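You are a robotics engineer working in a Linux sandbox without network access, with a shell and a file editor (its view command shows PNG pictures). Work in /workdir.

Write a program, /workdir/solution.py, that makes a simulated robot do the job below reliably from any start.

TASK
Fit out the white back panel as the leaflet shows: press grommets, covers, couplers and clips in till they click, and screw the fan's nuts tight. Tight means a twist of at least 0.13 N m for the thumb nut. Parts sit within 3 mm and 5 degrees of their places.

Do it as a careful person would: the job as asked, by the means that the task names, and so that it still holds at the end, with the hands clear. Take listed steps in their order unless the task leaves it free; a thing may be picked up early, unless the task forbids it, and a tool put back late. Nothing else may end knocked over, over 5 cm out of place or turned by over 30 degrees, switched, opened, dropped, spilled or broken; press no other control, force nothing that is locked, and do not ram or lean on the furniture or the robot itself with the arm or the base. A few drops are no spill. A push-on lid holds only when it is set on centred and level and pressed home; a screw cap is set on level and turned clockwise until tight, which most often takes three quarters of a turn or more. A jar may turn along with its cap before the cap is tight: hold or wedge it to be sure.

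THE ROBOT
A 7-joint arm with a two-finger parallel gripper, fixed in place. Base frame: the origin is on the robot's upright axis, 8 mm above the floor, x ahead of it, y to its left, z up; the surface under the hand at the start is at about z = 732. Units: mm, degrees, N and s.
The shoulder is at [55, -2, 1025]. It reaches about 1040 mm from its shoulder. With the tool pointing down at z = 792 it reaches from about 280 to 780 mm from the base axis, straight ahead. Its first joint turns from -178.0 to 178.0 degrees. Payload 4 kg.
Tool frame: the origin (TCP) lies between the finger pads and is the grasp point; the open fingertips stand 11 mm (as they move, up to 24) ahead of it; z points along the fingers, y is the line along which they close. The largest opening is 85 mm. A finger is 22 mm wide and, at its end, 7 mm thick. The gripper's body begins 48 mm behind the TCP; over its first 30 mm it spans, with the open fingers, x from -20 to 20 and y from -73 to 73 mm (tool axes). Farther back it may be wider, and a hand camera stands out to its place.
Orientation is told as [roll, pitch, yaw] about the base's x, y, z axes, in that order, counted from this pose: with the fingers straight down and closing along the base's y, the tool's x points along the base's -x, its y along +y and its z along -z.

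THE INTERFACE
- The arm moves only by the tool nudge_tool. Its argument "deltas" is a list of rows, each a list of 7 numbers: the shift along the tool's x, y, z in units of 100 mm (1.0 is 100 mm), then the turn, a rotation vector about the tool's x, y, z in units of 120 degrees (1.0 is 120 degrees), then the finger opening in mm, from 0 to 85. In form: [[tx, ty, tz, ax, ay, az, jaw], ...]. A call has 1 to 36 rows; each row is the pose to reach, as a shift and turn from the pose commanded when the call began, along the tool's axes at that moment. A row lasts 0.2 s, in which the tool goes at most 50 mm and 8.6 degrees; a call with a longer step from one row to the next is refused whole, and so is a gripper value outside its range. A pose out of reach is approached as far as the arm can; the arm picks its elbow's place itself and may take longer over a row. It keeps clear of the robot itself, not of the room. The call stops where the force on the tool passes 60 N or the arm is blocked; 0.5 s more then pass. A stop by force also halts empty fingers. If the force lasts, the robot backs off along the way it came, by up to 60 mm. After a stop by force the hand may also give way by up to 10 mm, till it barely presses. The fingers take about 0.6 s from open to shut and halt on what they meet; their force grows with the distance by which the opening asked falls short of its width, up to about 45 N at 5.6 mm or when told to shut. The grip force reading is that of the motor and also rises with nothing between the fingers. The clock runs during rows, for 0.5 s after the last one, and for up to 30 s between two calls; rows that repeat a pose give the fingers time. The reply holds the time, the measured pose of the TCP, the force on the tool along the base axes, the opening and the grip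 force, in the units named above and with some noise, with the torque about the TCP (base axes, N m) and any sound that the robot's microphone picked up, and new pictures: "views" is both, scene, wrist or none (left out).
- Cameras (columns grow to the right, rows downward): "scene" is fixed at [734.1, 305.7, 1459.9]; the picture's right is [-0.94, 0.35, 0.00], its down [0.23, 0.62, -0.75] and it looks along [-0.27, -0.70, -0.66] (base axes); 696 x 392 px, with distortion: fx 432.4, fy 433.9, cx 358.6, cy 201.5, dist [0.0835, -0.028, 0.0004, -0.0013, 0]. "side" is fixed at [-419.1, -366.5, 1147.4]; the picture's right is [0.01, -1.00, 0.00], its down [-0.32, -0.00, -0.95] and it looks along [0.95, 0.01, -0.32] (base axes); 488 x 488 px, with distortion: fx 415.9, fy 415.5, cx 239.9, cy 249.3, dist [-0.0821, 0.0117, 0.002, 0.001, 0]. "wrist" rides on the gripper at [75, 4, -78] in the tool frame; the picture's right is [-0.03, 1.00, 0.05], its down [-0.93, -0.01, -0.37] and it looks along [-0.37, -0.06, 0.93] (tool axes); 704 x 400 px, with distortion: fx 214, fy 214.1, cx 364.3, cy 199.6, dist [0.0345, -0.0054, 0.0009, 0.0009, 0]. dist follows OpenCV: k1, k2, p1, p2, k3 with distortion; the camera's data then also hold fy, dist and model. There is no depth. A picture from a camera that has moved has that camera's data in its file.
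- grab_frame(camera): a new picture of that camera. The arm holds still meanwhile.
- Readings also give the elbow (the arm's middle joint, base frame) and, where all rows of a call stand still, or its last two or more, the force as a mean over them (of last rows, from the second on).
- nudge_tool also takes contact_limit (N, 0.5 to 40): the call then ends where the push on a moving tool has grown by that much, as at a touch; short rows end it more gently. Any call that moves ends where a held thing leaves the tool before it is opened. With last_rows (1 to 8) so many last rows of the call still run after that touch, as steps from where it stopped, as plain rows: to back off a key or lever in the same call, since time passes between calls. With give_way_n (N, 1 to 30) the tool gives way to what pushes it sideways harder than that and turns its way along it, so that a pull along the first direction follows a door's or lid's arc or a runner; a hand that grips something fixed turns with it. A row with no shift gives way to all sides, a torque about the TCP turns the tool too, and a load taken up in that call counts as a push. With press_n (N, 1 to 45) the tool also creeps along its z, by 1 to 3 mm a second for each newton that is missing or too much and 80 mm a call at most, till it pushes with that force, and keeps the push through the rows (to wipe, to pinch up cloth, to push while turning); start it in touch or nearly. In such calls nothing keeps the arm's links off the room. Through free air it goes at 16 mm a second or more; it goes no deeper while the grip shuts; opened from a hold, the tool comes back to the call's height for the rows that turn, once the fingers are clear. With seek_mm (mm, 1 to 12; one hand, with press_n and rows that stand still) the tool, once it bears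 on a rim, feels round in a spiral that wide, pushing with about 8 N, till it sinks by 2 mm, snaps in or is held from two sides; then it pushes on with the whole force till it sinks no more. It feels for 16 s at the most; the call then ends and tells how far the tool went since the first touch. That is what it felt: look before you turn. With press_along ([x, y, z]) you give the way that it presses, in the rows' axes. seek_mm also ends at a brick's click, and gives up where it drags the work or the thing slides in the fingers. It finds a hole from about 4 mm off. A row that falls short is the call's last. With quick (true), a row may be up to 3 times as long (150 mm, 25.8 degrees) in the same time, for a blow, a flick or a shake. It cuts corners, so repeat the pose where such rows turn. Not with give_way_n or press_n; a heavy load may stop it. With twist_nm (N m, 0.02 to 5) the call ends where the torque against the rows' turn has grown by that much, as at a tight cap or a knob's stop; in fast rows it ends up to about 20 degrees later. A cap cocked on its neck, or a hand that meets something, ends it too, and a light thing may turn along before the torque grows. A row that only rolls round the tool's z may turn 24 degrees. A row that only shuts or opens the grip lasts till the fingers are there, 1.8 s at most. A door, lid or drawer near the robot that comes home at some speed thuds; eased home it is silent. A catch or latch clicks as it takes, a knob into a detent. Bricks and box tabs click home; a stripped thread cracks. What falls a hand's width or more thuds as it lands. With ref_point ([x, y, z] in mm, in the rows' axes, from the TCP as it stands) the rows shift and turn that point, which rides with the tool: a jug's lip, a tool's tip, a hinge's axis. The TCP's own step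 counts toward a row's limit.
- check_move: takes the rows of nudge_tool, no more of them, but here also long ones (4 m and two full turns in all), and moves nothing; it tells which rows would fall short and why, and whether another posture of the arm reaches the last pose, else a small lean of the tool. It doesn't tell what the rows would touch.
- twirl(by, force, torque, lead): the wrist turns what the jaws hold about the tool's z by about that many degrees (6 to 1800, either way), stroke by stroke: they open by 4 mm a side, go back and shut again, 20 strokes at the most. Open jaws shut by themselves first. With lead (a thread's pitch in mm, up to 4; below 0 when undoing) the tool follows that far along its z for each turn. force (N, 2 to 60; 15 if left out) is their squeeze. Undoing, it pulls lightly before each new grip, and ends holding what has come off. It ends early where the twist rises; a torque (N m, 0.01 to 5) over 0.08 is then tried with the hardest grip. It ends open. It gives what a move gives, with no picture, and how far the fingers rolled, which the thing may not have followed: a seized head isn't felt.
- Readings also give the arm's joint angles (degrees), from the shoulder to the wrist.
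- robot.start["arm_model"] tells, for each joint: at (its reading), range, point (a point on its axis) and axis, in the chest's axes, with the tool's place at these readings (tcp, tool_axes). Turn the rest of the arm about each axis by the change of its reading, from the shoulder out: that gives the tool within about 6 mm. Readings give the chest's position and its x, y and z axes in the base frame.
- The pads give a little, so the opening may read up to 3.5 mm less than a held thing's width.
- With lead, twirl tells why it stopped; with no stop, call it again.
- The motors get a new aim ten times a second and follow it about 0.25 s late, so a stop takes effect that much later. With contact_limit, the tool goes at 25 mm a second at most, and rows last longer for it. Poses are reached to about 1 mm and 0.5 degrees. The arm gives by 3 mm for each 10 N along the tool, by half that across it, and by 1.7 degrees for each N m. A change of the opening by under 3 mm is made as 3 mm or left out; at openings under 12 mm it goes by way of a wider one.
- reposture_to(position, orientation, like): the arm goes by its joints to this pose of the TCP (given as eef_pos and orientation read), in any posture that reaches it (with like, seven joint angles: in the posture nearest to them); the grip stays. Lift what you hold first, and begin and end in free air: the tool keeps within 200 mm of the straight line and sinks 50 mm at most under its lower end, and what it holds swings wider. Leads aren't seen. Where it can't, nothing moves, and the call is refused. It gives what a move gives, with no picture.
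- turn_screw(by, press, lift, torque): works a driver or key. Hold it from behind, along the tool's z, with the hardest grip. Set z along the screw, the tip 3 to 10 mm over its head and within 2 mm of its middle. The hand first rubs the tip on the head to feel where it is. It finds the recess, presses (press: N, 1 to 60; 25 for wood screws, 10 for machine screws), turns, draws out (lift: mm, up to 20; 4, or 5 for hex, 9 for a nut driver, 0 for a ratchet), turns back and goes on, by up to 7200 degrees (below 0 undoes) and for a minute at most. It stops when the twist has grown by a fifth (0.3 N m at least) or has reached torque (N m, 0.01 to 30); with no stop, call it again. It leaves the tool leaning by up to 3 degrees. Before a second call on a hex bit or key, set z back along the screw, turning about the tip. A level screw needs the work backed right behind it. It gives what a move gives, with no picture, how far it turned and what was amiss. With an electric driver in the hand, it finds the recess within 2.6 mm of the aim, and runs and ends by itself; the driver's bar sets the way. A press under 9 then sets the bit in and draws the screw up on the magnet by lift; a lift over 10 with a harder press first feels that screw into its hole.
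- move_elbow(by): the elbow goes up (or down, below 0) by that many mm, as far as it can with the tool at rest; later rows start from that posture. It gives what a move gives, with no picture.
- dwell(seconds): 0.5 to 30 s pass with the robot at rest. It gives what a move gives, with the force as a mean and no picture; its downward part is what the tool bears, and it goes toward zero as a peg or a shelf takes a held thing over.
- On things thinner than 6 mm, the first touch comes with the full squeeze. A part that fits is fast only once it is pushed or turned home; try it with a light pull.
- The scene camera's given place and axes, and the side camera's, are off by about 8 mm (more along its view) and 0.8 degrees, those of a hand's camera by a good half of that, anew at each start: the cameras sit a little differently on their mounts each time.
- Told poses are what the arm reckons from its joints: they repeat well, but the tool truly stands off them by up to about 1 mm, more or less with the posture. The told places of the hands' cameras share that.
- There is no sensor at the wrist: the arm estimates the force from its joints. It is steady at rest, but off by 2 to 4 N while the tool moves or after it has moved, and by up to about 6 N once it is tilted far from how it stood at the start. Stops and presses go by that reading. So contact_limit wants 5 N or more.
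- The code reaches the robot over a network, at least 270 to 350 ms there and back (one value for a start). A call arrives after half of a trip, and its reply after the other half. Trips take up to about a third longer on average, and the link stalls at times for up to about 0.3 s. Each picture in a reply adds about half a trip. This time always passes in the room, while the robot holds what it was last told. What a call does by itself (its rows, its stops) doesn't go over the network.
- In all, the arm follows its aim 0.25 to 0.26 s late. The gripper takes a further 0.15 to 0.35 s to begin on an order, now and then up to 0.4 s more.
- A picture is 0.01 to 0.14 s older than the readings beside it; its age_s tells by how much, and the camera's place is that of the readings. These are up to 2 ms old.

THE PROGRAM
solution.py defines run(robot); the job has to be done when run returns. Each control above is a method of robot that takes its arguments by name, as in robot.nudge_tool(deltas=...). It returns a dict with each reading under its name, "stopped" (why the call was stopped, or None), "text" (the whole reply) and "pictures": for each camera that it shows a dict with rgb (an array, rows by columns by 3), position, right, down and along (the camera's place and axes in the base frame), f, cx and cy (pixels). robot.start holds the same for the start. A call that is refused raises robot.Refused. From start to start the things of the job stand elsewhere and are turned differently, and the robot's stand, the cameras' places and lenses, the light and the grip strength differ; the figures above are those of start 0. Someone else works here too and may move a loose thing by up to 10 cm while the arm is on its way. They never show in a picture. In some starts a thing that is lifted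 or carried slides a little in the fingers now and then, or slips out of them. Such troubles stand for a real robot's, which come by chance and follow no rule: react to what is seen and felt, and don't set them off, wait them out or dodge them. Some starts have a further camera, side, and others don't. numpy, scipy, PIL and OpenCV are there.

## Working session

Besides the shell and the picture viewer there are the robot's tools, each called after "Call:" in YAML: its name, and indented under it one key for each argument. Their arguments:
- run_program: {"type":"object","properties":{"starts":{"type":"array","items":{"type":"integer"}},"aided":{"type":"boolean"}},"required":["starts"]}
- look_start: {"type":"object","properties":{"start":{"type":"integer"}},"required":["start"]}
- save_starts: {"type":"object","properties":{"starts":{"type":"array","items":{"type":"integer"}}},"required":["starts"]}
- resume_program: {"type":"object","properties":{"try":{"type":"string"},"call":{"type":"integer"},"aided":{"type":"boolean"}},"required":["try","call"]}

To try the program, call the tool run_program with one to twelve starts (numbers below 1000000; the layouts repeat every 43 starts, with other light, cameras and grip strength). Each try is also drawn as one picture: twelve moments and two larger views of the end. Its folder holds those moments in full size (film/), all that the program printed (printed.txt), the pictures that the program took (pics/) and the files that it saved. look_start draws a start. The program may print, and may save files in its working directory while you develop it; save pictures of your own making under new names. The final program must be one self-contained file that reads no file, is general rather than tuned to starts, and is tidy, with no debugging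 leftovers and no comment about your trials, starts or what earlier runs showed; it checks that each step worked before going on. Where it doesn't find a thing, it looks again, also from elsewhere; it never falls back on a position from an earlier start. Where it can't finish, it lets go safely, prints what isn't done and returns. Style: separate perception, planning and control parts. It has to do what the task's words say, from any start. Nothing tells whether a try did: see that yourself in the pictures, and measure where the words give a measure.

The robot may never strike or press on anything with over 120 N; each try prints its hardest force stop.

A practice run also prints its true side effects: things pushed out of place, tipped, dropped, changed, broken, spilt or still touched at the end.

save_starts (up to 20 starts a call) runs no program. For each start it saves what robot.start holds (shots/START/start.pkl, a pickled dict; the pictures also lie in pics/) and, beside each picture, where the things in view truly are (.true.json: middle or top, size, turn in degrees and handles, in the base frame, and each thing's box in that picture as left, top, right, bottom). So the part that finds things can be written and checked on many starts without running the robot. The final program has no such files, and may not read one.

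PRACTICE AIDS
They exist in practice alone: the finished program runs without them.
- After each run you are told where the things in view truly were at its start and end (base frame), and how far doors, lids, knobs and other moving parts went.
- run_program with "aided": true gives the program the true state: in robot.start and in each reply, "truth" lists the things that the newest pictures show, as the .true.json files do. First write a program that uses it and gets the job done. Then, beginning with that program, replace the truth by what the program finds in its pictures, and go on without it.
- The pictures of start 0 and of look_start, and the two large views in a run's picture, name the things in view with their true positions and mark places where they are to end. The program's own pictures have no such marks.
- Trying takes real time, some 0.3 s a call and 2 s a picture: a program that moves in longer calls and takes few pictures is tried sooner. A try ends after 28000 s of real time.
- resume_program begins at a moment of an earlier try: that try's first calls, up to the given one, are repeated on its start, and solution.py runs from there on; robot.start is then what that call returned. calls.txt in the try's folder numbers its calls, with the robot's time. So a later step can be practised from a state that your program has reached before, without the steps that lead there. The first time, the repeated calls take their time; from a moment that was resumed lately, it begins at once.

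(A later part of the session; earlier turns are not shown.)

```bash
cd /workdir; sed -n 620,1060p solution.py
```

```text
    seen = [inverse(view.pose) @ T for view, T in zip(views, sightings)]
    first = sightings[0]

    def misfit(x):
        gaps = [inverse(first @ twist(x[6:])) @ view.told @ twist(x[:6]) @ local for view, local in zip(views, seen)]
        return np.concatenate([np.r_[gap[:3, 3], 2.5 * turn_of(gap)] for gap in gaps])

    best = least_squares(misfit, np.zeros(12), loss="soft_l1", f_scale=0.5)
    return twist(best.x[:6]), first @ twist(best.x[6:]), float(np.abs(best.fun).mean())



# ======================================================================================
# The hand's own shape, and the scene as it is known
# ======================================================================================

PAD_WIDTH = 22.0
PALM = Shape([Box(40, 146, -98, -48, spacing=5)])


def tip_reach(gap):
    """How far the fingertips stand ahead of the TCP at this opening."""
    return np.sqrt(57.15 ** 2 - (gap / 2 - 4.9) ** 2) - 32.7


@lru_cache(maxsize=None)
def fingers(gap):
    tip = tip_reach(gap)
    links = ((PAD_WIDTH, 7, 0, 0, 38, 1.2), (18, 7, 7, 8, 38, 2), (38, 34, 0, 38, 72, 4))
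    return Shape([Box(width, thick, tip - far, tip - near, (0, side * (gap / 2 + out + thick / 2)), spacing)
                  for width, thick, out, near, far, spacing in links for side in (-1, 1)])


def housing(eye):
    """The gripper's body, the wrist and what they carry; the camera's lens is at eye in the tool frame."""
    return Shape([*PALM.solids, Cylinder(78, -350, -96, spacing=5),
                  Box(24, 36, -116, -76, (-41, 0), spacing=4), Box(48, 92, -162, -133, (58, 0), spacing=5),
                  Box(36, 32, eye[2] - 33, eye[2] + 3, eye[:2], spacing=4)])


class Part:
    """pose is None while it isn't known; lead then is where the part was last known to be.
    slot is where it was first seen; entry is how far over its place it meets its hole or stud.
    missed is set when a hunt for it has failed, steady when a hunt found that it hadn't moved after all,
    threaded when it has been turned on its stud; misgrips are points where the fingers shut on nothing."""

    def __init__(self, name, kind, place, base):
        self.name, self.kind, self.place, self.base = name, KINDS[kind], place, base
        self.pose = self.lead = self.slot = None
        self.entry = self.kind.peg or STUD_TOP - place[2]
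        self.done = self.missed = self.steady = self.threaded = False
        self.misgrips = []

    def lose(self, lead):
        self.pose, self.lead = None, lead


class Scene:
    def __init__(self, panel):
        self.panel = panel
        self.trays = [panel @ flat(*at, TRAY_LEVEL) for at in TRAY_PLACES]
        self.boards = [(BENCH, panel), (CRADLE, panel)] + [(TRAY, tray) for tray in self.trays]
        self.leaflet = self.leaflet_at(NEAREST_LEAFLET, 0)
        self.parts = [Part(*step) for step in STEPS]

    def leaflet_at(self, y, yaw):
        """The zone that the leaflet takes up if its foot crosses the panel's y axis there."""
        xs = np.arange(-340.0, 341.0)
        xs = xs[y + xs * np.sin(np.radians(yaw)) >= min(y, NEAREST_LEAFLET)]
        zone = Shape([Box(np.ptp(xs), 300, -100, 3, (xs.mean(), 150), spacing=1000)])
        return zone, self.panel @ flat(0, y, BENCH_LEVEL, yaw) @ twist((0, 0, 0, LEAFLET_SLOPE, 0, 0))

    def others(self, part=None):
        """All known parts but this one."""
        return [(other.kind.shape, other.pose) for other in self.parts if other is not part and other.pose is not None]

    def solids(self, part=None):
        return [*self.boards, (STUDS, self.panel), *self.others(part)]

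    def obstacles(self, part=None):
        return [*self.solids(part), self.leaflet]

    def leeway(self, part=None):
        """The zones that the other loose parts may take up unseen: near where they were, standing out of
        their slots, or anywhere if they are lost."""
        loose = [other for other in self.parts if other is not part and not other.done]
        return [(ANYWHERE, self.panel) if other.pose is None
                else (other.kind.zone, flat(*other.pose[:2, 3], self.trays[0][2, 3])) for other in loose]

    def goal(self, part):
        return self.panel @ flat(*part.place)

    def entered(self, part, T):
        """Whether the part, at T, is in its hole or on its studs."""
        offset = inverse(self.goal(part)) @ T
        if part.threaded:
            return norm(apply(offset, part.kind.shape.middle)[:2]) < 9
        return norm(offset[:2, 3]) < 2.5 and tilt_of(offset) < 9 and -6 < offset[2, 3] < part.entry - 3

    def heights(self, xy, solids):
        """The height of the topmost of the solids at each place."""
        above, below = (np.column_stack([xy, np.full(len(xy), self.panel[2, 3] + z)]) for z in (100, -100))
        return above[:, 2] - 200 * np.min([shape.entry(T, above, below, 0) for shape, T in solids], axis=0)

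    def on_others(self, xy, part):
        """Which places are covered by other parts."""
        return self.heights(xy, self.boards + self.others(part)) > self.heights(xy, self.boards) + 1

    def in_holes(self, xy, margin):
        """Which places lie in a hole of the panel or a slot of a tray."""
        inside = np.zeros(len(xy), bool)
        for part in self.parts:
            for T in (part.slot, self.goal(part)) if part.kind.peg else ():
                if T is not None:
                    depth = np.full(len(xy), T[2, 3] - part.kind.peg / 2)
                    inside |= part.kind.shape.distance(T, np.column_stack([xy, depth])) < min(margin, 3)
        return inside


# ======================================================================================
# Perception 5: parts on the trays, in the fingers and in their places
# ======================================================================================

SURE = 0.58
LIKELY = 0.45
GONE = 0.35


def upright_give(kind, height=1.0):
    return (5, 5, height, 0, 0, 8 if kind.period else 0)


def nearest_alike(kind, T, other):
    """Of the poses in which the part looks the same as at T, the one turned least from the other."""
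    return min((T @ S for S in kind.symmetries), key=lambda alike: norm(turn_of(inverse(other) @ alike)))


def find_leaflet(views, scene):
    """The line along which the leaflet stands on the bench, as its y and yaw in the panel's frame,
    or None. The paper is less red than the wood before it."""
    xs, ys = np.arange(-110, 111, 2.0), np.arange(85, 300, 2.0)
    x, y = np.meshgrid(xs, ys)
    bench = scene.panel @ flat(0, 0, BENCH_LEVEL)
    points = apply(bench, np.column_stack([x.ravel(), y.ravel(), np.zeros(x.size)]))
    samples = []
    for view in views:
        rgb, valid = view.plan(bench, xs, ys)
        valid &= ~hidden(points, view.eye, [*view.screens, *scene.boards[1:]], 3).reshape(x.shape)
        samples.append(np.column_stack([x[valid], y[valid], np.log((rgb[..., 2] + 10) / (rgb[..., 0] + 10))[valid]]))
    x, y, blue = np.vstack(samples).T
    best = (0.08, None)
    for yaw in np.arange(-20, 20.5, 1.0):
        across = np.clip((y - x * np.tan(np.radians(yaw))) / 2, 0, None).astype(int)
        sums, counts = (np.convolve(np.bincount(across, weights, 200), np.ones(7))[:200] for weights in (blue, None))
        rise = np.where(np.minimum(counts[7:], counts[:-7]) > 250,
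                        (sums / (counts + 1e-6))[7:] - (sums / (counts + 1e-6))[:-7], 0)
        if rise.max() > best[0]:
            best = (rise.max(), (2.0 * (rise.argmax() + 1), yaw))
    return best[1]


def tray_fits(views, tray, scene, least):
    """Where parts that aren't known yet may stand upright on a tray or in its slots, as (merit, kind, pose).
    Large shapes get a lead, since small ones can be read into their patterns."""
    fits = []
    for kind in dict.fromkeys(part.kind for part in scene.parts if part.pose is None):
        for view in views:
            for guess in propose(view, kind, tray, np.array(TRAY_SIZE) / 2, scene.others(), 6):
                T, share = fit_shape(views, kind.shape, guess, upright_give(kind), scene.solids())
                if share > least and abs(T[2, 3] - tray[2, 3]) < 1.8:
                    fits.append((share + max(kind.size) / 200, kind, T))
    return fits


def find_on_trays(scene, tray_views):
    """Give the best fits that don't overlap to the parts of their kinds. A second round looks between them."""
    for least in (SURE, LIKELY):
        fits = [fit for tray, views in zip(scene.trays, tray_views) for fit in tray_fits(views, tray, scene, least)]
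        for _, kind, T in sorted(fits, key=lambda fit: -fit[0]):
            waiting = [part for part in scene.parts if part.kind is kind and part.pose is None]
            if waiting and clearance(kind.shape, T, scene.others()) > 1:
                part = waiting[0]
                part.pose = part.slot = nearest_alike(kind, T, scene.goal(part))


def find_in_hand(view, kind, tool, in_tool):
    """Where a part sits in the fingers, in the tool frame, and the share of it that is seen.
    One picture hardly tells the distance; that is settled by taking a slide to go downward."""
    expected = tool @ in_tool
    middle = apply(expected, (0, 0, np.mean(kind.sides)))
    fits = []
    for slide in (0, 2, 4, 6.5, 9):
        for pivot in (0, -9, 9, -20, 20):
            moved = pose(middle - slide * UP, turn(pivot * tool[:3, 1])) @ pose(-middle) @ expected
            T, share = fit_shape([view], kind.shape, moved, (4, 4, 4, 3, 3, 2 if kind.period else 0), [])
            fits.append((share - 0.004 * slide - 0.008 * abs(pivot), T))
    share, T = max(fits, key=lambda fit: fit[0])
    ray = apply(T, (0, 0, kind.top)) - view.eye
    weights = np.array([1 / 0.4, 1 / 0.4, 1 / 4.0])
    shift = apply(T, (0, 0, np.mean(kind.sides))) - middle
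    along = -np.dot(weights * shift, weights * ray) / np.dot(weights * ray, weights * ray)
    return inverse(tool) @ pose(along * ray) @ T, share


# ======================================================================================
# Perception 6: a part that has gone astray and may lie any way
# ======================================================================================

UNKNOWN = 0.3
WIDE, NARROW = (5, 3.5, 2.5, 1.5, 1.2), (2, 1.5, 1.2)


def unlikeness(colours, expectations):
    """For each pixel, how far it is from the nearest of the expectations (where it holds, colours); else inf."""
    least = np.full(colours.shape[:2], np.inf)
    for valid, expected in expectations:
        if valid.sum() > 2000:
            valid, change = valid.reshape(least.shape), colours - expected
            change -= np.median(change[valid], axis=0)
            light = change.mean(2)
            unlike = np.hypot(light / 0.5, np.linalg.norm(change - light[..., None], axis=2) / 0.11)
            least = np.where(valid, np.minimum(least, unlike), least)
    return least


def novelty(view, references, scene, part):
    """For each pixel, from 0 to 1: how unlike the references it shows its spot of the boards,
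    or, where none of them saw that spot, how unlike the rest of that board."""
    grid = np.dstack(np.meshgrid(np.arange(0.5, view.width, 2), np.arange(0.5, view.height, 2)))
    ends = view.eye + 900 * view.rays(grid)
    reach = np.min([shape.entry(T, view.eye[None], ends, 0) for shape, T in scene.boards], axis=0)
    points = view.eye + np.minimum(reach, 1)[:, None] * (ends - view.eye)
    screens = [*view.screens, (STUDS, scene.panel), scene.leaflet, *scene.others(part)]
    bare = (reach < 1) & ~hidden(points, view.eye, screens, 1)
    earlier = []
    for reference in references:
        uv, valid = reference.project(points)
        valid &= reference.shows(uv) & bare
        valid[valid] = ~hidden(points[valid], reference.eye, [*reference.screens, *scene.boards, scene.leaflet], 0.5)
        earlier.append((valid, reference.sample(uv.reshape(grid.shape), reference.tones)))
    local, (low, high) = apply(inverse(scene.panel), points), np.transpose(BENCH_AREA)
    bare &= np.all((low < local[:, :2]) & (local[:, :2] < high), axis=1) & ~scene.in_holes(points[:, :2], 3)
    boards = [(bare & (np.abs(local[:, 2] - level) < 0.1), 0) for level in (0, TRAY_LEVEL, BENCH_LEVEL)]
    colours = view.sample(grid, view.tones)
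    unlike = unlikeness(colours, earlier)
    unlike = np.where(np.isfinite(unlike), unlike, unlikeness(colours, boards))
    new = np.where(np.isfinite(unlike), np.clip((unlike - 0.45) / 0.6, 0, 1), UNKNOWN).astype(np.float32)
    return cv2.resize(cv2.morphologyEx(new, cv2.MORPH_OPEN, np.ones((3, 3))), (view.width, view.height))


def sightings(views, maps, scene, kind, count):
    """Where, by the views' novelty maps, something of this kind's size may lie, as (strength, point)."""
    cell, spread = 3.0, 0.45 * kind.shape.radius
    xs, ys = (np.arange(*limits, cell) for limits in BENCH_AREA)
    places = apply(scene.panel, np.dstack([*np.meshgrid(xs, ys), np.zeros((len(ys), len(xs)))]))
    floor = scene.heights(places.reshape(-1, 3)[:, :2], scene.boards).reshape(places.shape[:2])
    layers = []
    for height in np.arange(2, 46, 4):
        points = np.dstack([places[..., :2], floor + height])
        seen = []
        for view, new in zip(views, maps):
            uv, covered = view.project(points)
            layer = np.where(covered & view.shows(uv), view.sample(uv, new), 0.5 * UNKNOWN)
            seen.append(cv2.GaussianBlur(layer.astype(np.float32), (0, 0), spread / cell))
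        layers.append((np.mean(seen, axis=0) + np.min(seen, axis=0)) / 2)
    return [(strength, np.array([*places[row, column, :2],
                                 floor[row, column] + 2 + 4 * np.argmax([layer[row, column] for layer in layers])]))
            for row, column, strength in peaks(np.max(layers, axis=0), count, int(kind.shape.radius / cell))]


@lru_cache(maxsize=None)
def attitudes(kind):
    """Rotations that cover, evenly, all the ways in which a part can look."""
    step = np.clip(260 / kind.shape.radius, 9, 15)
    rotations = []
    for tilt in np.linspace(0, 180, 2 * round(90 / step) + 1):
        toward = np.linspace(0, 360, max(1, round(360 * np.sin(np.radians(tilt)) / step)), endpoint=False)
        spins = np.linspace(0, kind.period, max(1, round(kind.period / step)), endpoint=False)
        rotations += [turn((0, 0, a)) @ turn((tilt, 0, 0)) @ turn((0, 0, b)) for a in toward for b in spins]
    return rotations


@lru_cache(maxsize=None)
def rests(kind):
    """Rotations with which a part can lie on a flat board."""
    rotations = []
    for spin in range(0, kind.period or 1, 90):
        profile = (kind.shape.hull @ turn((0, 0, spin)).T)[:, 1:].round(3).astype(np.float32)
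        outline = cv2.convexHull(profile)[:, 0]
        rotations += [turn((-np.degrees(np.arctan2(z, y)), 0, 0)) @ turn((0, 0, spin))
                      for y, z in np.roll(outline, -1, axis=0) - outline if z <= 0 and np.hypot(y, z) > 5]
    return rotations


def best_shifted(views, shape, poses, shifts, blur, count):
    """Each pose is given the shift with which its edges suit the pictures best. Returns the best of them."""
    point, fields, offsets = apply(poses[0], shape.middle), [], []
    for view in views:
        field = grain_field(view.rgb, np.ones(view.rgb.shape[:2]), blur * view.focal[0] / norm(point - view.eye))
        fields.append((field[..., 0] + 1j * field[..., 1]).astype(np.complex64).ravel())
        offsets.append(np.round(view.project(point + shifts)[0] - view.project(point)[0]) @ (1, view.width))
    found = []
    for T in poses:
        score, total = np.zeros(len(shifts)), 10
        for view, field, offset in zip(views, fields, offsets):
            points, directions = shape.edges(T, view.eye)
            some = slice(None, None, 1 + len(points) // 70)
            uv, normals, seen = image_normals(view, apply(T, points[some]), directions[some] @ T[:3, :3].T)
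            pixels = (np.round(uv[seen]) @ (1, view.width)).astype(int) + offset.astype(int)[:, None]
            score += (field.take(pixels, mode="clip") @ (normals[seen] @ (1, -1j)).astype(np.complex64) ** 2).real
            total += seen.sum()
        found.append((score.max() / total, pose(shifts[score.argmax()]) @ T))
    return [T for _, T in sorted(found, key=lambda item: -item[0])[:count]]


def poses_near(views, kind, point, floor):
    """Likely poses with the part's middle near that point: lying on a floor of that height, or any way."""
    shape = kind.shape
    step = max(1.4, shape.radius / 13)

    def shifts(across, up):
        return step * np.stack(np.meshgrid(across, across, up), -1).reshape(-1, 3)

    def centred(rotation):
        return pose(point - rotation @ shape.middle, rotation)

    lying = [centred(turn((0, 0, yaw)) @ rotation) for rotation in rests(kind) for yaw in range(0, 360, 8)
             if yaw < (kind.period or 1) or abs(rotation[2, 2]) < 0.99]
    lying = [raised(T, floor - apply(T, shape.hull)[:, 2].min()) for T in lying]
    anyhow = [centred(rotation) for rotation in attitudes(kind)]
    return (best_shifted(views, shape, lying, shifts(np.arange(-5, 5.1, 0.5), [0]), 0.4 * step, 16)
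            + best_shifted(views, shape, anyhow, shifts(np.arange(-5, 6), np.arange(-6, 9, 2)), 0.6 * step, 24))


def overlap(views, maps, kind, T):
    """How well the part at T accounts for what is new around it, from 0 to 1."""
    shares = []
    for view, new in zip(views, maps):
        outline = np.zeros(new.shape, np.uint8)
        for solid in kind.shape.solids:
            cv2.fillConvexPoly(outline, cv2.convexHull(np.round(view.project(apply(T, solid.hull))[0]).astype(np.int32)), 1)
        inside, about = outline > 0, cv2.dilate(outline, np.ones((25, 25))) > 0
        spill = np.clip(new[about & ~inside] - UNKNOWN, 0, 1).sum()
        shares.append(new[inside].sum() / (inside.sum() + spill + 1))
    return float(np.mean(shares))


def implausible(scene, part, T):
    """By how many mm the part at T would sink into the boards or hang in the air.
    As long as its slot isn't known, its peg may reach into a tray anywhere."""
    skin = part.kind.shape.skin
    if part.slot is None and tilt_of(T) < 8 and abs(T[2, 3] - scene.trays[0][2, 3]) < 2:
        skin = skin[skin[:, 2] >= 0]
    skin = apply(T, skin)
    skin = skin[~scene.in_holes(skin[:, :2], 2.5)]
    sunk = -min(shape.distance(place, skin).min(initial=0) for shape, place in scene.boards)
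    return max(sunk, clearance(part.kind.shape, T, scene.solids(part)))


def blind_spots(scene, part, centre):
    """Points near the centre where the part could lie without looking new: where it was, in its slot,
    in its place, or on another part."""
    places = np.array([T[:2, 3] for T in (part.lead, part.slot, scene.goal(part)) if T is not None])
    if part.lead is not None:
        around = part.lead[:2, 3] + sorted(product(range(-45, 46, 15), repeat=2), key=norm)[1:]
        places = np.vstack([places, around[scene.on_others(around, part)]])
    places = places[np.linalg.norm(places - centre[:2], axis=1) < 60]
    return list(np.column_stack([places, scene.heights(places, scene.boards + scene.others(part)) + 6]))


def search(views, references, scene, part, centre):
    """The merit of the likeliest pose of a part that may lie any way, and that pose. The views aim at the centre."""
    kind, screens = part.kind, scene.solids(part)
    maps = [novelty(view, references, scene, part) for view in views]
    flip = pose(kind.shape.middle, turn((180, 0, 0))) @ pose(-kind.shape.middle)

    def judged(guess, reaches, tilt=12):
        give = (5, 5, 6, tilt, tilt, 12 if kind.period else 0)
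        T, share = fit_shape(views, kind.shape, guess, give, screens, reaches)
        shown = np.mean([edges_in_view(view, kind.shape, T, screens) for view in views])
        middle = apply(T, kind.shape.middle)
        at_rest = any(abs(tilt_of(rotation) - tilt_of(T)) < 5 for rotation in rests(kind))
        doubt = (0.05 * max(0, implausible(scene, part, T) - 1.5) + 0.03 * (tilt_of(T) > 110)
                 - 0.05 * at_rest - 0.02 * (tilt == 0)
                 + 0.15 * (scene.on_others(middle[None, :2], part)[0] and not scene.entered(part, T))
                 + 0.15 * sum(norm(middle - point) < 10 for point in part.misgrips))
        return ((share - 0.4) * np.sqrt(shown / len(kind.shape.edges(np.eye(4), (0, 50, 150))[0]))
                + 0.4 * overlap(views, maps, kind, T) - doubt), T

    spots = [point for strength, point in sightings(views, maps, scene, kind, 3) if strength > UNKNOWN + 0.1]
    best = (-1.0, None)
    for spot in spots + blind_spots(scene, part, centre):
        floor, top = (scene.heights(spot[None, :2], scene.boards + more)[0] for more in ([], scene.others(part)))
        guesses = poses_near(views, kind, spot, top if top < spot[2] else floor)
        fits = sorted((judged(T, reaches) for T in guesses for reaches in (WIDE, NARROW)), key=lambda fit: -fit[0])
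        fits += [judged(raised(T @ twin, up), WIDE) for _, T in fits[:2] for twin in (np.eye(4), flip) for up in (0, 5)]
        T = max(fits, key=lambda fit: fit[0])[1]
        if tilt_of(T) < 8:
            fits.append(judged(flat(*T[:3, 3], yaw_of(T)), NARROW, tilt=0))
        best = max([best, *fits], key=lambda fit: fit[0])
        if best[0] > 0.55:
            break
    return best


# ======================================================================================
# Planning 1: what the arm can reach
# ======================================================================================

SHOULDER = np.array([60.0, 0.0, 1025.0])
UPPER_ARM, FOREARM, WRIST_TO_TCP = 420.8, 314.3, 309.5
EASY_SPAN = (270.0, 714.0)


def attitude(yaw, lean=0.0):
    """The tool pointing down, its camera toward yaw + 180, leant about the closing line
    so that the fingers point toward the camera's side."""
    return turn((0, 0, yaw)) @ TOOL_DOWN @ turn((0, lean, 0))


def bearing(position):
    return np.degrees(np.arctan2(position[1] - SHOULDER[1], position[0] - SHOULDER[0]))


def yaw_and_lean(T):
    """The tool's yaw, counted so that the last joint stays within its range, and its lean."""
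    middle = bearing(T[:3, 3]) + 180
    yaw = middle + wrap(np.degrees(np.arctan2(-T[0, 1], T[1, 1])) - middle)
    return yaw, turn_of(attitude(yaw).T @ T[:3, :3])[1]


def outlook(heading, lean=0.0):
    """An easy pose, high over the bench, in that direction from the shoulder."""
    return pose(apply(flat(*SHOULDER, heading), (400, 0, 70)), attitude(heading + 180, lean))


def wrist_of(T):
    return T[:3, 3] - WRIST_TO_TCP * T[:3, 2]


def strain(T):
```

```bash
cd /workdir; sed -n 1060,1490p solution.py
```

```text
def strain(T):
    """How awkward this tool pose is for the arm: under 4 if it can keep its elbow up, inf if out of reach."""
    wrist = wrist_of(T)
    span = norm(wrist - SHOULDER)
    if not EASY_SPAN[0] < span < EASY_SPAN[1]:
        return np.inf
    slope = (np.arccos((wrist[2] - SHOULDER[2]) / span)
             + np.arccos((FOREARM ** 2 + span ** 2 - UPPER_ARM ** 2) / (2 * FOREARM * span)))
    hand = (turn((0, 0, bearing(wrist))) @ turn((0, np.degrees(slope), 0))).T @ T[:3, :3]
    swivel, bend, roll = np.degrees([np.arctan2(hand[1, 2], hand[0, 2]), np.arccos(np.clip(hand[2, 2], -1, 1)),
                                     np.arctan2(-hand[2, 1], hand[2, 0])])
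    if abs(swivel) < 100 and 20 < bend < 108 and abs(roll) < 150:
        return (swivel / 80) ** 2 + (roll / 110) ** 2
    sideways = abs(wrap(yaw_and_lean(T)[0] - bearing(T[:3, 3]) - 180))
    return 4 + abs(sideways - 75) / 40 if bend < 108 and sideways < 105 else np.inf


def line(start, goal, step, swing=7.5):
    """Poses from start (left out) to goal, at most step mm and swing degrees apart."""
    angles = np.array([yaw_and_lean(T) for T in (start, goal)])
    rests = np.array([turn_of(attitude(*a).T @ T[:3, :3]) for a, T in zip(angles, (start, goal))])
    shift = goal[:3, 3] - start[:3, 3]
    sweep = norm(angles[1] - angles[0]) + norm(rests[1] - rests[0])
    count = int(np.ceil(max(norm(shift) / step, sweep / swing, 1)))
    return [pose(start[:3, 3] + u * shift, attitude(*((1 - u, u) @ angles)) @ turn((1 - u, u) @ rests))
            for u in np.arange(1, count + 1) / count]


def backed_off(tool, height):
    """The tool drawn back by that height within the plane of its pads."""
    way = UP - tool[2, 1] * tool[:3, 1]
    return pose(way * height / way[2]) @ tool


# ======================================================================================
# Planning 2: holds and transfers
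# ======================================================================================

PLAY = 9.0
LEANS = (0, 7, 13, 19, 26, 33, 40, 47, 54, 62, 70, 80, 90, 100, 110, 120, 130, 140, 150, 160, 170, 180)
STAGING_SPOTS = ((0, -160), (-110, -160), (110, -160), (-225, -180), (225, -180), (-340, -180), (340, -180))
EASIEST_RADIUS = 510.0


class Hold:
    """A way to have a part in the fingers: its pose in the tool frame and its width there.
    In a rough hold the part turns as the fingers shut, so that neither is sure."""

    def __init__(self, in_tool, width, cost=0.0, rough=False):
        self.in_tool, self.width, self.cost, self.rough = in_tool, width, cost, rough

    def tool(self, part_pose):
        return part_pose @ inverse(self.in_tool)


def holds_at(kind, across, lean):
    """Holds on a part's head with the fingers at that lean to its axis, the firmest first."""
    rotation = attitude(90 - 90 * across, lean)
    width = kind.size[across]
    low, high = kind.sides
    breadth = min(kind.size[1 - across], PAD_WIDTH) if kind.period else 0
    face = np.array([x * attitude(90 - 90 * across)[:, 0] + z * UP
                     for x in np.linspace(-0.45, 0.45, 7) * breadth for z in np.linspace(low, high, 16)])
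    holds = []
    for aside in (0, -4, 4, -7, 7, -9, 9):
        for depth in (-4.5, -3, -1.5, 0, 1.2, 2.5, 3.5, 6, 9):
            tip = (low + high) / 2 * UP + rotation @ (aside, 0, depth)
            x, _, z = ((face - tip) @ rotation).T
            covered = np.mean((np.abs(x) < PAD_WIDTH / 2 - 0.7) & (z < 0))
            if covered * (high - low) > 2.6:
                tool = pose(tip - tip_reach(width) * rotation[:, 2], rotation)
                lowest = tip[2] - PAD_WIDTH / 2 * abs(rotation[2, 0])
                cramped = np.clip((1.5 if kind.peg else 3.5) - lowest, 0, 2) if abs(lean) < 35 else 0
                holds.append(Hold(inverse(tool), width, 6 * (1 - covered) + 2 * cramped + abs(aside) / 8 + across / 2))
    return sorted(holds, key=lambda hold: hold.cost)


def rough_holds(kind, T):
    """Holds that take a part from above, across its whole outline, however it lies; the firmest first."""
    middle, holds = apply(T, kind.shape.middle), []
    for yaw, lean in product(range(0, 360, 10), (0, 18, -18, 36)):
        rotation = attitude(yaw, lean)
        across = (apply(T, kind.shape.hull) - middle) @ rotation[:, 1]
        width = np.ptp(across)
        for aside, depth in product((0, -4, 4, -8, 8), (5, 2.5, 0, -2.5)):
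            tip = middle + rotation @ (aside, across.min() + width / 2, depth)
            tool = pose(tip - tip_reach(width) * rotation[:, 2], rotation)
            cost = width / 6 + abs(aside) / 3 + abs(lean) / 9 + (5 - depth) / 2 + strain(tool)
            holds.append(Hold(inverse(tool) @ T, width, cost, rough=True))
    return sorted((hold for hold in holds if hold.cost < np.inf), key=lambda hold: hold.cost)


def levelled(kind, T):
    """The same pose of a round part, turned about its axis so that its x lies level."""
    if kind.period or tilt_of(T) < 2:
        return T
    return T @ flat(0, 0, 0, np.degrees(np.arctan2(-T[2, 0], T[2, 1])))


class Transfer:
    """Take the part in that hold and bring it to put: to its goal if final, else to the bench."""

    def __init__(self, cost=np.inf, hold=None, put=None):
        self.cost, self.hold, self.put, self.final = cost, hold, put, False


class Planner:
    def __init__(self, scene, camera):
        self.scene = scene
        self.camera = camera
        self.housing = housing(camera[:3, 3])
        place = apply(scene.panel, (0, -60, 240))
        self.perch = pose(place, attitude(bearing(place) + 180))
        self.unreached = []

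    def room(self, tool, gap, obstacles):
        """The hand's clearance; its housing, known less well, has to keep 4 mm more."""
        least = clearance(fingers(round(gap)), tool, obstacles)
        return least if least < 0 else min(least, clearance(self.housing, tool, obstacles, 20) - 4)

    def stance_cost(self, tool, width, obstacles):
        """How awkward it is to open or shut the fingers there; inf if it can't be done."""
        if any(self.room(tool, gap, obstacles) < 0.6 for gap in (width, width + PLAY)):
            return np.inf
        near, *farther = (self.room(backed_off(tool, h), width + PLAY, obstacles) for h in (4, 12, 24))
        if min(farther) < 1:
            return np.inf
        failures = sum(norm(T[:3, 3] - tool[:3, 3]) < 80 and norm(turn_of(inverse(T) @ tool)) < 25 for T in self.unreached)
        return max(strain(tool), strain(raised(tool, 45))) + 1.5 * max(0.0, 4.5 - near) + 10 * failures

    def best_stance(self, hold, options, obstacles):
        """Of the options (least possible cost, extra cost, part pose), the cheapest and its cost."""
        best = (np.inf, None)
        for bound, extra, T in options:
            if bound >= best[0]:
                break
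            cost = extra + self.stance_cost(hold.tool(T), hold.width, obstacles)
            if cost < best[0]:
                best = (cost, T)
        return best

    def link(self, part, puts, steepest):
        """The best transfer of a part, as it lies, to one of the puts (extra cost, pose)."""
        kind, obstacles = part.kind, self.scene.obstacles(part)
        start = levelled(kind, part.pose)
        if kind.period:
            cases = [([(0.0, start @ S)], [(extra, T @ S) for extra, T in puts]) for S in kind.symmetries]
        else:
            cases = [([(0.0, start @ S) for S in kind.symmetries], puts)]

        def options(hold, poses):
            tools = [(extra, T, hold.tool(T)) for extra, T in poses]
            costs = [(extra + (1 + tool[2, 2]) * 6 + (tool[2, 1] * 4) ** 2, T, tool) for extra, T, tool in tools
                     if tool[2, 2] < -0.45 and abs(tool[2, 1]) < 0.65]
            bounds = [(extra + strain(tool), extra, T) for extra, T, tool in costs]
            return sorted((option for option in bounds if option[0] < np.inf), key=lambda option: option[0])

        queue = []
        for lean in {side * lean for lean in LEANS if lean <= steepest for side in (1, -1)}:
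            for across, case in product((0, 1) if kind.period == 180 else (0,), cases):
                holds = holds_at(kind, across, lean)
                ends = [options(hold, poses) for hold in holds[:1] for poses in case]
                if holds and all(ends):
                    queue += [(hold.cost + ends[0][0][0] + ends[1][0][0], hold, ends) for hold in holds]
        best = Transfer()
        for bound, hold, ends in sorted(queue, key=lambda item: item[0]):
            if bound >= best.cost:
                break
            put_cost, put = self.best_stance(hold, ends[1][:8], obstacles)
            if put_cost < np.inf:
                pick_cost, pick = self.best_stance(hold, ends[0], obstacles)
                if hold.cost + put_cost + pick_cost < best.cost:
                    own = inverse(pick) @ part.pose
                    best = Transfer(hold.cost + put_cost + pick_cost, Hold(hold.in_tool @ own, hold.width), put @ own)
        return best

    def stagings(self, part, rotations):
        """Poses in which the part would rest on a free stretch of the bench, turned any way about the upright."""
        kind, others = part.kind, self.scene.others(part)
        place = min((apply(self.scene.panel, (*spot, BENCH_LEVEL)) for spot in STAGING_SPOTS),
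                    key=lambda place: (any(norm((T[:3, 3] - place)[:2]) < 80 for _, T in others),
                                       abs(norm((place - SHOULDER)[:2]) - EASIEST_RADIUS)))
        return [pose(place - (kind.shape.hull @ rotation[2]).min() * UP, turn((0, 0, yaw)) @ rotation)
                for rotation in rotations for yaw in bearing(place) + np.arange(0, 360, 15)]

    def transfer(self, part):
        """The next move for a part: to its goal if that can be done in one hold, if possible the same way round;
        else to the bench: upright, or lying so that it can be set upright from there, or at least as it is."""
        kind, goal = part.kind, self.scene.goal(part)

        def turned(T):
            return abs(wrap(yaw_of(T) - yaw_of(goal))) / 90 if kind.period else 0.0

        direct = self.link(part, [(5 * min(turned(goal @ S), 1), goal @ S) for S in kind.symmetries], 35)
        direct.final = True
        if direct.cost < 14:
            return direct
        upright = self.link(part, [(turned(T), T) for T in self.stagings(part, [np.eye(3)])], 180)
        if min(direct.cost, upright.cost) < np.inf:
            return direct if direct.cost < upright.cost + 6 else upright
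        sides = [turn((tilt, 0, 0)) @ turn((0, 0, yaw)) for tilt in (78, 90) for yaw in (0, 90, 180, 270)]
        puts = [(6 * abs(turn((0, 0, bearing(T[:3, 3])))[:, 0] @ T[:3, 2] + 0.2) + (tilt_of(T) - 78) / 6, T)
                for T in self.stagings(part, sides)]
        lying = self.link(part, puts, 180)
        if lying.cost < np.inf:
            return lying
        obstacles = self.scene.obstacles(part)
        for hold in rough_holds(kind, part.pose):
            if self.stance_cost(hold.tool(part.pose), hold.width, obstacles) < np.inf:
                put = self.aside(part, hold, part.pose[:3, :3])
                if put is not None:
                    return Transfer(hold.cost, hold, put)
        return None

    def press_stance(self, part, put):
        """The tool pose and opening with which the fingertips stand on the middle of a seated part."""
        kind, obstacles = part.kind, self.scene.obstacles(part)
        gap = kind.bore + 0.5 if kind.bore else 14.0 if min(kind.size) > 30 else 0.0
        options = []
        for lean in (0, 7, 13, 19, 26):
            for yaw in np.arange(0, 360, 90 if kind.period else 15):
                rotation = attitude(yaw_of(put) + yaw, lean)
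                low_edge = (-PAD_WIDTH / 2 * (lean > 0), 0, tip_reach(gap))
                tool = pose(apply(put, (0, 0, kind.top)) - rotation @ low_edge, rotation)
                if strain(tool) < np.inf:
                    options.append((lean / 3 + self.stance_cost(tool, gap, obstacles), tool))
            if any(cost < np.inf for cost, _ in options):
                return min(options, key=lambda option: option[0])[1], gap
        return None, gap

    def twirl_stance(self, part, put):
        """The upright hold, and the nut's pose in it, for turning a nut that sits on its stud at put.
        The hand has to stay clear of things through a whole stroke."""
        hold, obstacles = holds_at(part.kind, 0, 0)[0], self.scene.obstacles(part)
        for T in sorted((put @ S for S in part.kind.symmetries), key=lambda T: strain(hold.tool(T))):
            stroke = [hold.tool(T @ flat(0, 0, 0, -angle)) for angle in range(0, 221, 20)]
            if all(self.room(tool, hold.width + PLAY, obstacles) > 0.6 for tool in stroke):
                return hold, T
        return hold, None

    def aside(self, part, hold, rotation):
        """Where on the bench a part that is held so, and turned so, can be put down."""
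        options = [(0.0, norm(turn_of(T[:3, :3] @ rotation.T)) / 90, T) for T in self.stagings(part, [rotation])]
        return self.best_stance(hold, options, self.scene.obstacles(part))[1]

    # ---- ways ----

    def way(self, start, goal, gap, part=None, hold=None):
        """Waypoints from start to goal. Where the wrist would pass too near the shoulder, the hand turns upright."""
        stops = [start, goal]
        if min(norm(wrist_of(T) - SHOULDER) for T in line(start, goal, 20)) < EASY_SPAN[0] - 10:
            stops[1:1] = [pose(T[:3, 3] + 70 * UP, attitude(yaw_and_lean(T)[0])) for T in stops]
        return [T for ends in zip(stops, stops[1:]) for T in self.leg(*ends, gap, part, hold)]

    def leg(self, start, goal, gap, part, hold):
        """Waypoints that rise no more than it takes to keep the hand, and the part in it, clear of things."""
        obstacles = self.scene.obstacles(part) + self.scene.leeway(part)
        steps = [start] + line(start, goal, 8, 6)

        def clear(T):
            if hold is None:
                return self.room(T, gap, obstacles) > 9
            return (self.room(T, gap, obstacles) > 6
                    and clearance(part.kind.shape, T @ hold.in_tool, obstacles) > (14 if hold.rough else 6))

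        def climb(poses):
            height, heights = poses[0][2, 3], []
            for T in poses:
                while height < max(start[2, 3], goal[2, 3]) + 250 and not clear(raised(T, height - T[2, 3])):
                    height += 3
                heights.append(height)
            return np.array(heights)

        needed = np.minimum(climb(steps), climb(steps[::-1])[::-1])
        needed[[0, -1]] = np.maximum(needed[[0, -1]], (start[2, 3], goal[2, 3]))
        apart = np.abs(np.subtract.outer(*[np.arange(len(steps))] * 2))
        heights = np.max(needed - 6.0 * np.maximum(apart - 1, 0), axis=1)
        bends = np.r_[True, np.abs(np.diff(heights, 2)) > 0.01, True]
        return [raised(T, height - T[2, 3]) for T, height, bend in zip(steps, heights, bends) if bend] + [goal]

    def vantage(self, point, distance, beyond, aside):
        """A tool pose from which the hand camera sees a point from about that distance, its line of sight
        tilted by about those degrees: to beyond the point, as seen from the robot, and to one side."""
        yaw, options = bearing(point), []
        for more, off in product((0, 25, 55), (0, -10, 10, -22, 22, -36, 36)):
            lens = point + (distance + more) * turn((0, 0, yaw)) @ turn((aside, 0, 0)) @ turn((0, beyond + off, 0)) @ UP
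            for roll, lean in product((0, -35, 35, -70, 70), (0, -10, 10, -20, 20, 30)):
                rotation = attitude(yaw + 180 + roll, lean)
                tool = pose(lens - rotation @ self.camera[:3, 3], rotation)
                x, y, z = apply(inverse(tool @ self.camera), point)
                if abs(x) < 0.8 * z and -0.5 * z < y < 0.2 * z:
                    cost = (x / z / 0.6) ** 2 + ((y / z + 0.15) / 0.3) ** 2 + abs(off) / 5 + more / 25 + abs(roll) / 50
                    options.append((cost, tool))
        for _, tool in sorted(options, key=lambda option: option[0]):
            if strain(tool) < 1.2 and self.room(tool, 85, self.scene.obstacles()) > 14:
                return tool
        return None

# ======================================================================================
# Control 1: the arm
# ======================================================================================


class Setback(Exception):
    """A step did not work as meant; the part has to be looked at anew."""


class Arm:
    def __init__(self, robot):
        self.robot = robot
        self.jaw = 85.0
        self.snaps = 0
        self.seat = np.eye(4)
        self.note(robot.start)

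    def note(self, reply):
        self.reply = reply
        self.pose = reading_pose(reply)
        self.gap = reply["finger_gap"]
        self.force = np.array(reply.get("mean force", reply["wrist_force"]), float)
        self.snaps += any(word in str(reply.get("heard", "")) for word in ("snap", "click"))
        return reply

    def call(self, control, **arguments):
        try:
            return getattr(self.robot, control)(**arguments)
        except self.robot.Refused as refusal:
            raise Setback(f"{control} was refused: {refusal}") from refusal

    def look(self):
        view = View(self.call("grab_frame", camera="wrist")["pictures"]["wrist"])
        view.pose = view.told @ self.seat
        view.screens = [(fingers(round(self.gap)), self.pose), (PALM, self.pose)]
        return view

    def run(self, poses, **options):
        """Go through the poses, one a row. The rows count from the pose as it reads now."""
        back = inverse(self.pose)
        rows = [[*map(float, (back @ T)[:3, 3] / 100), *map(float, turn_of(back @ T) / 120), float(self.jaw)]
                for T in poses]
        return self.note(self.call("nudge_tool", deltas=rows, views="none", **options))

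    def is_at(self, goal):
        return norm(self.pose[:3, 3] - goal[:3, 3]) < 6 and norm(turn_of(inverse(goal) @ self.pose)) < 4

    def move(self, *goals, step=35.0, rest=2, **options):
        """Go through the goals in straight lines, as far as the arm reaches. Returns False if it was stopped."""
        poses = []
        for goal in goals:
            poses += line(poses[-1] if poses else self.pose, goal, step)
        poses += [poses[-1]] * rest
        while True:
            count = 1
            while count < min(len(poses), 36) and norm(turn_of(inverse(self.pose) @ poses[count])) < 150:
                count += 1
            if self.run(poses[:count], **options)["stopped"]:
                return False
            poses = poses[count - 1:]
            if len(poses) == 1 or not self.is_at(poses[0]):
                return True

    def trim(self, goal, within=0.22):
        """Come to the goal exactly. Each pass comes in the same way, so the joints' drag repeats."""
        aside = turn((0, 0, bearing(goal[:3, 3]))) @ (0, 1.5, 0) + 4 * UP
        for _ in range(4):
            self.run([pose(aside) @ goal] * 2 + [pose(aside / 2) @ goal] + [goal] * 2)
            if norm(self.pose[:2, 3] - goal[:2, 3]) < within:
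                break

    def touch(self, goal, limit=5.0):
        """Go slowly to the goal. Returns True if the tool met something on the way."""
        return not self.move(goal, step=1.5, rest=1, contact_limit=limit)

    def press(self, force, rows=8, **options):
        """Push straight down with that force."""
        down = [float(x) for x in self.pose[:3, :3].T @ -UP]
        self.run([self.pose] * rows, press_n=float(force), press_along=down, **options)

    def bear_down(self, force):
        """Go on from a press, a little at a time, till something clicks or the push has grown to that force."""
        snaps = self.snaps
        for _ in range(6):
            if self.snaps > snaps or norm(self.force) > force or self.run([raised(self.pose, -1.5)] * 4)["stopped"]:
                break

    def ease(self):
        """Take a push off, so that the tool stays where it is when the fingers open."""
        for _ in range(3):
            if self.force[2] > 4:
                self.press(1.0)

    def grip(self, jaw):
        self.jaw = float(np.clip(jaw, 0, 85))
        self.run([self.pose] * 3)

    def twirl(self, **arguments):
        """Turn what is between the fingers. Returns why that ended early, if it did."""
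        reply = self.note(self.call("twirl", **arguments))
        self.jaw = self.gap
        return reply["stopped"] or ""

    def unwind(self, position):
        """With the tool at that position, roll the wrist back to the middle of its range."""
        roll = self.reply["joint angles"][6]
        self.run([pose(position, self.pose[:3, :3] @ turn((0, 0, u * roll))) for u in np.linspace(0, 1, 26)])

    def reposture(self, goal):
        """Rise to the height of a goal in free air, and go there by the joints: elbow up, wrist in mid range."""
        self.move(raised(self.pose, max(0.0, goal[2, 3] - self.pose[2, 3])))
        angles = Rotation.from_matrix(goal[:3, :3] @ TOOL_DOWN).as_euler("xyz", degrees=True)
        self.note(self.call("reposture_to", position=goal[:3, 3].tolist(), orientation=angles.tolist(),
                            like=[float(bearing(goal[:3, 3])), 20, 0, 85, 0, 75, 0]))

    def straighten(self, perch):
        """Bring the elbow back up. A wrist that has turned over is set right by way of the perch."""
        _, _, elbow, _, swivel, bend, _ = self.reply["joint angles"]
        if abs(swivel) > 75 or bend < 0:
            self.reposture(perch)
        elif abs(elbow) > 20:
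            self.note(self.call("move_elbow", by=200))


# ======================================================================================
# Control 2: getting to know the bench and where the parts are
# ======================================================================================

LOOKS = ((24, 0), (-4, -26), (-4, 26))
PANEL_STANCES = ((0, 90, -90, 0), (-20, 90, 0, -18), (-30, 90, 0, 18), (-10, 90, 0, 0), (0, 90, 90, 0))
CLOSING_IN = ((165, 0.58), (135, 0.48), (150, 0.45))
FAINT_MERIT, FAIR_MERIT = 0.26, 0.33
HUNTING_SPOTS = tuple(product((-320, -110, 110, 320), (110, -20, -160)))
```

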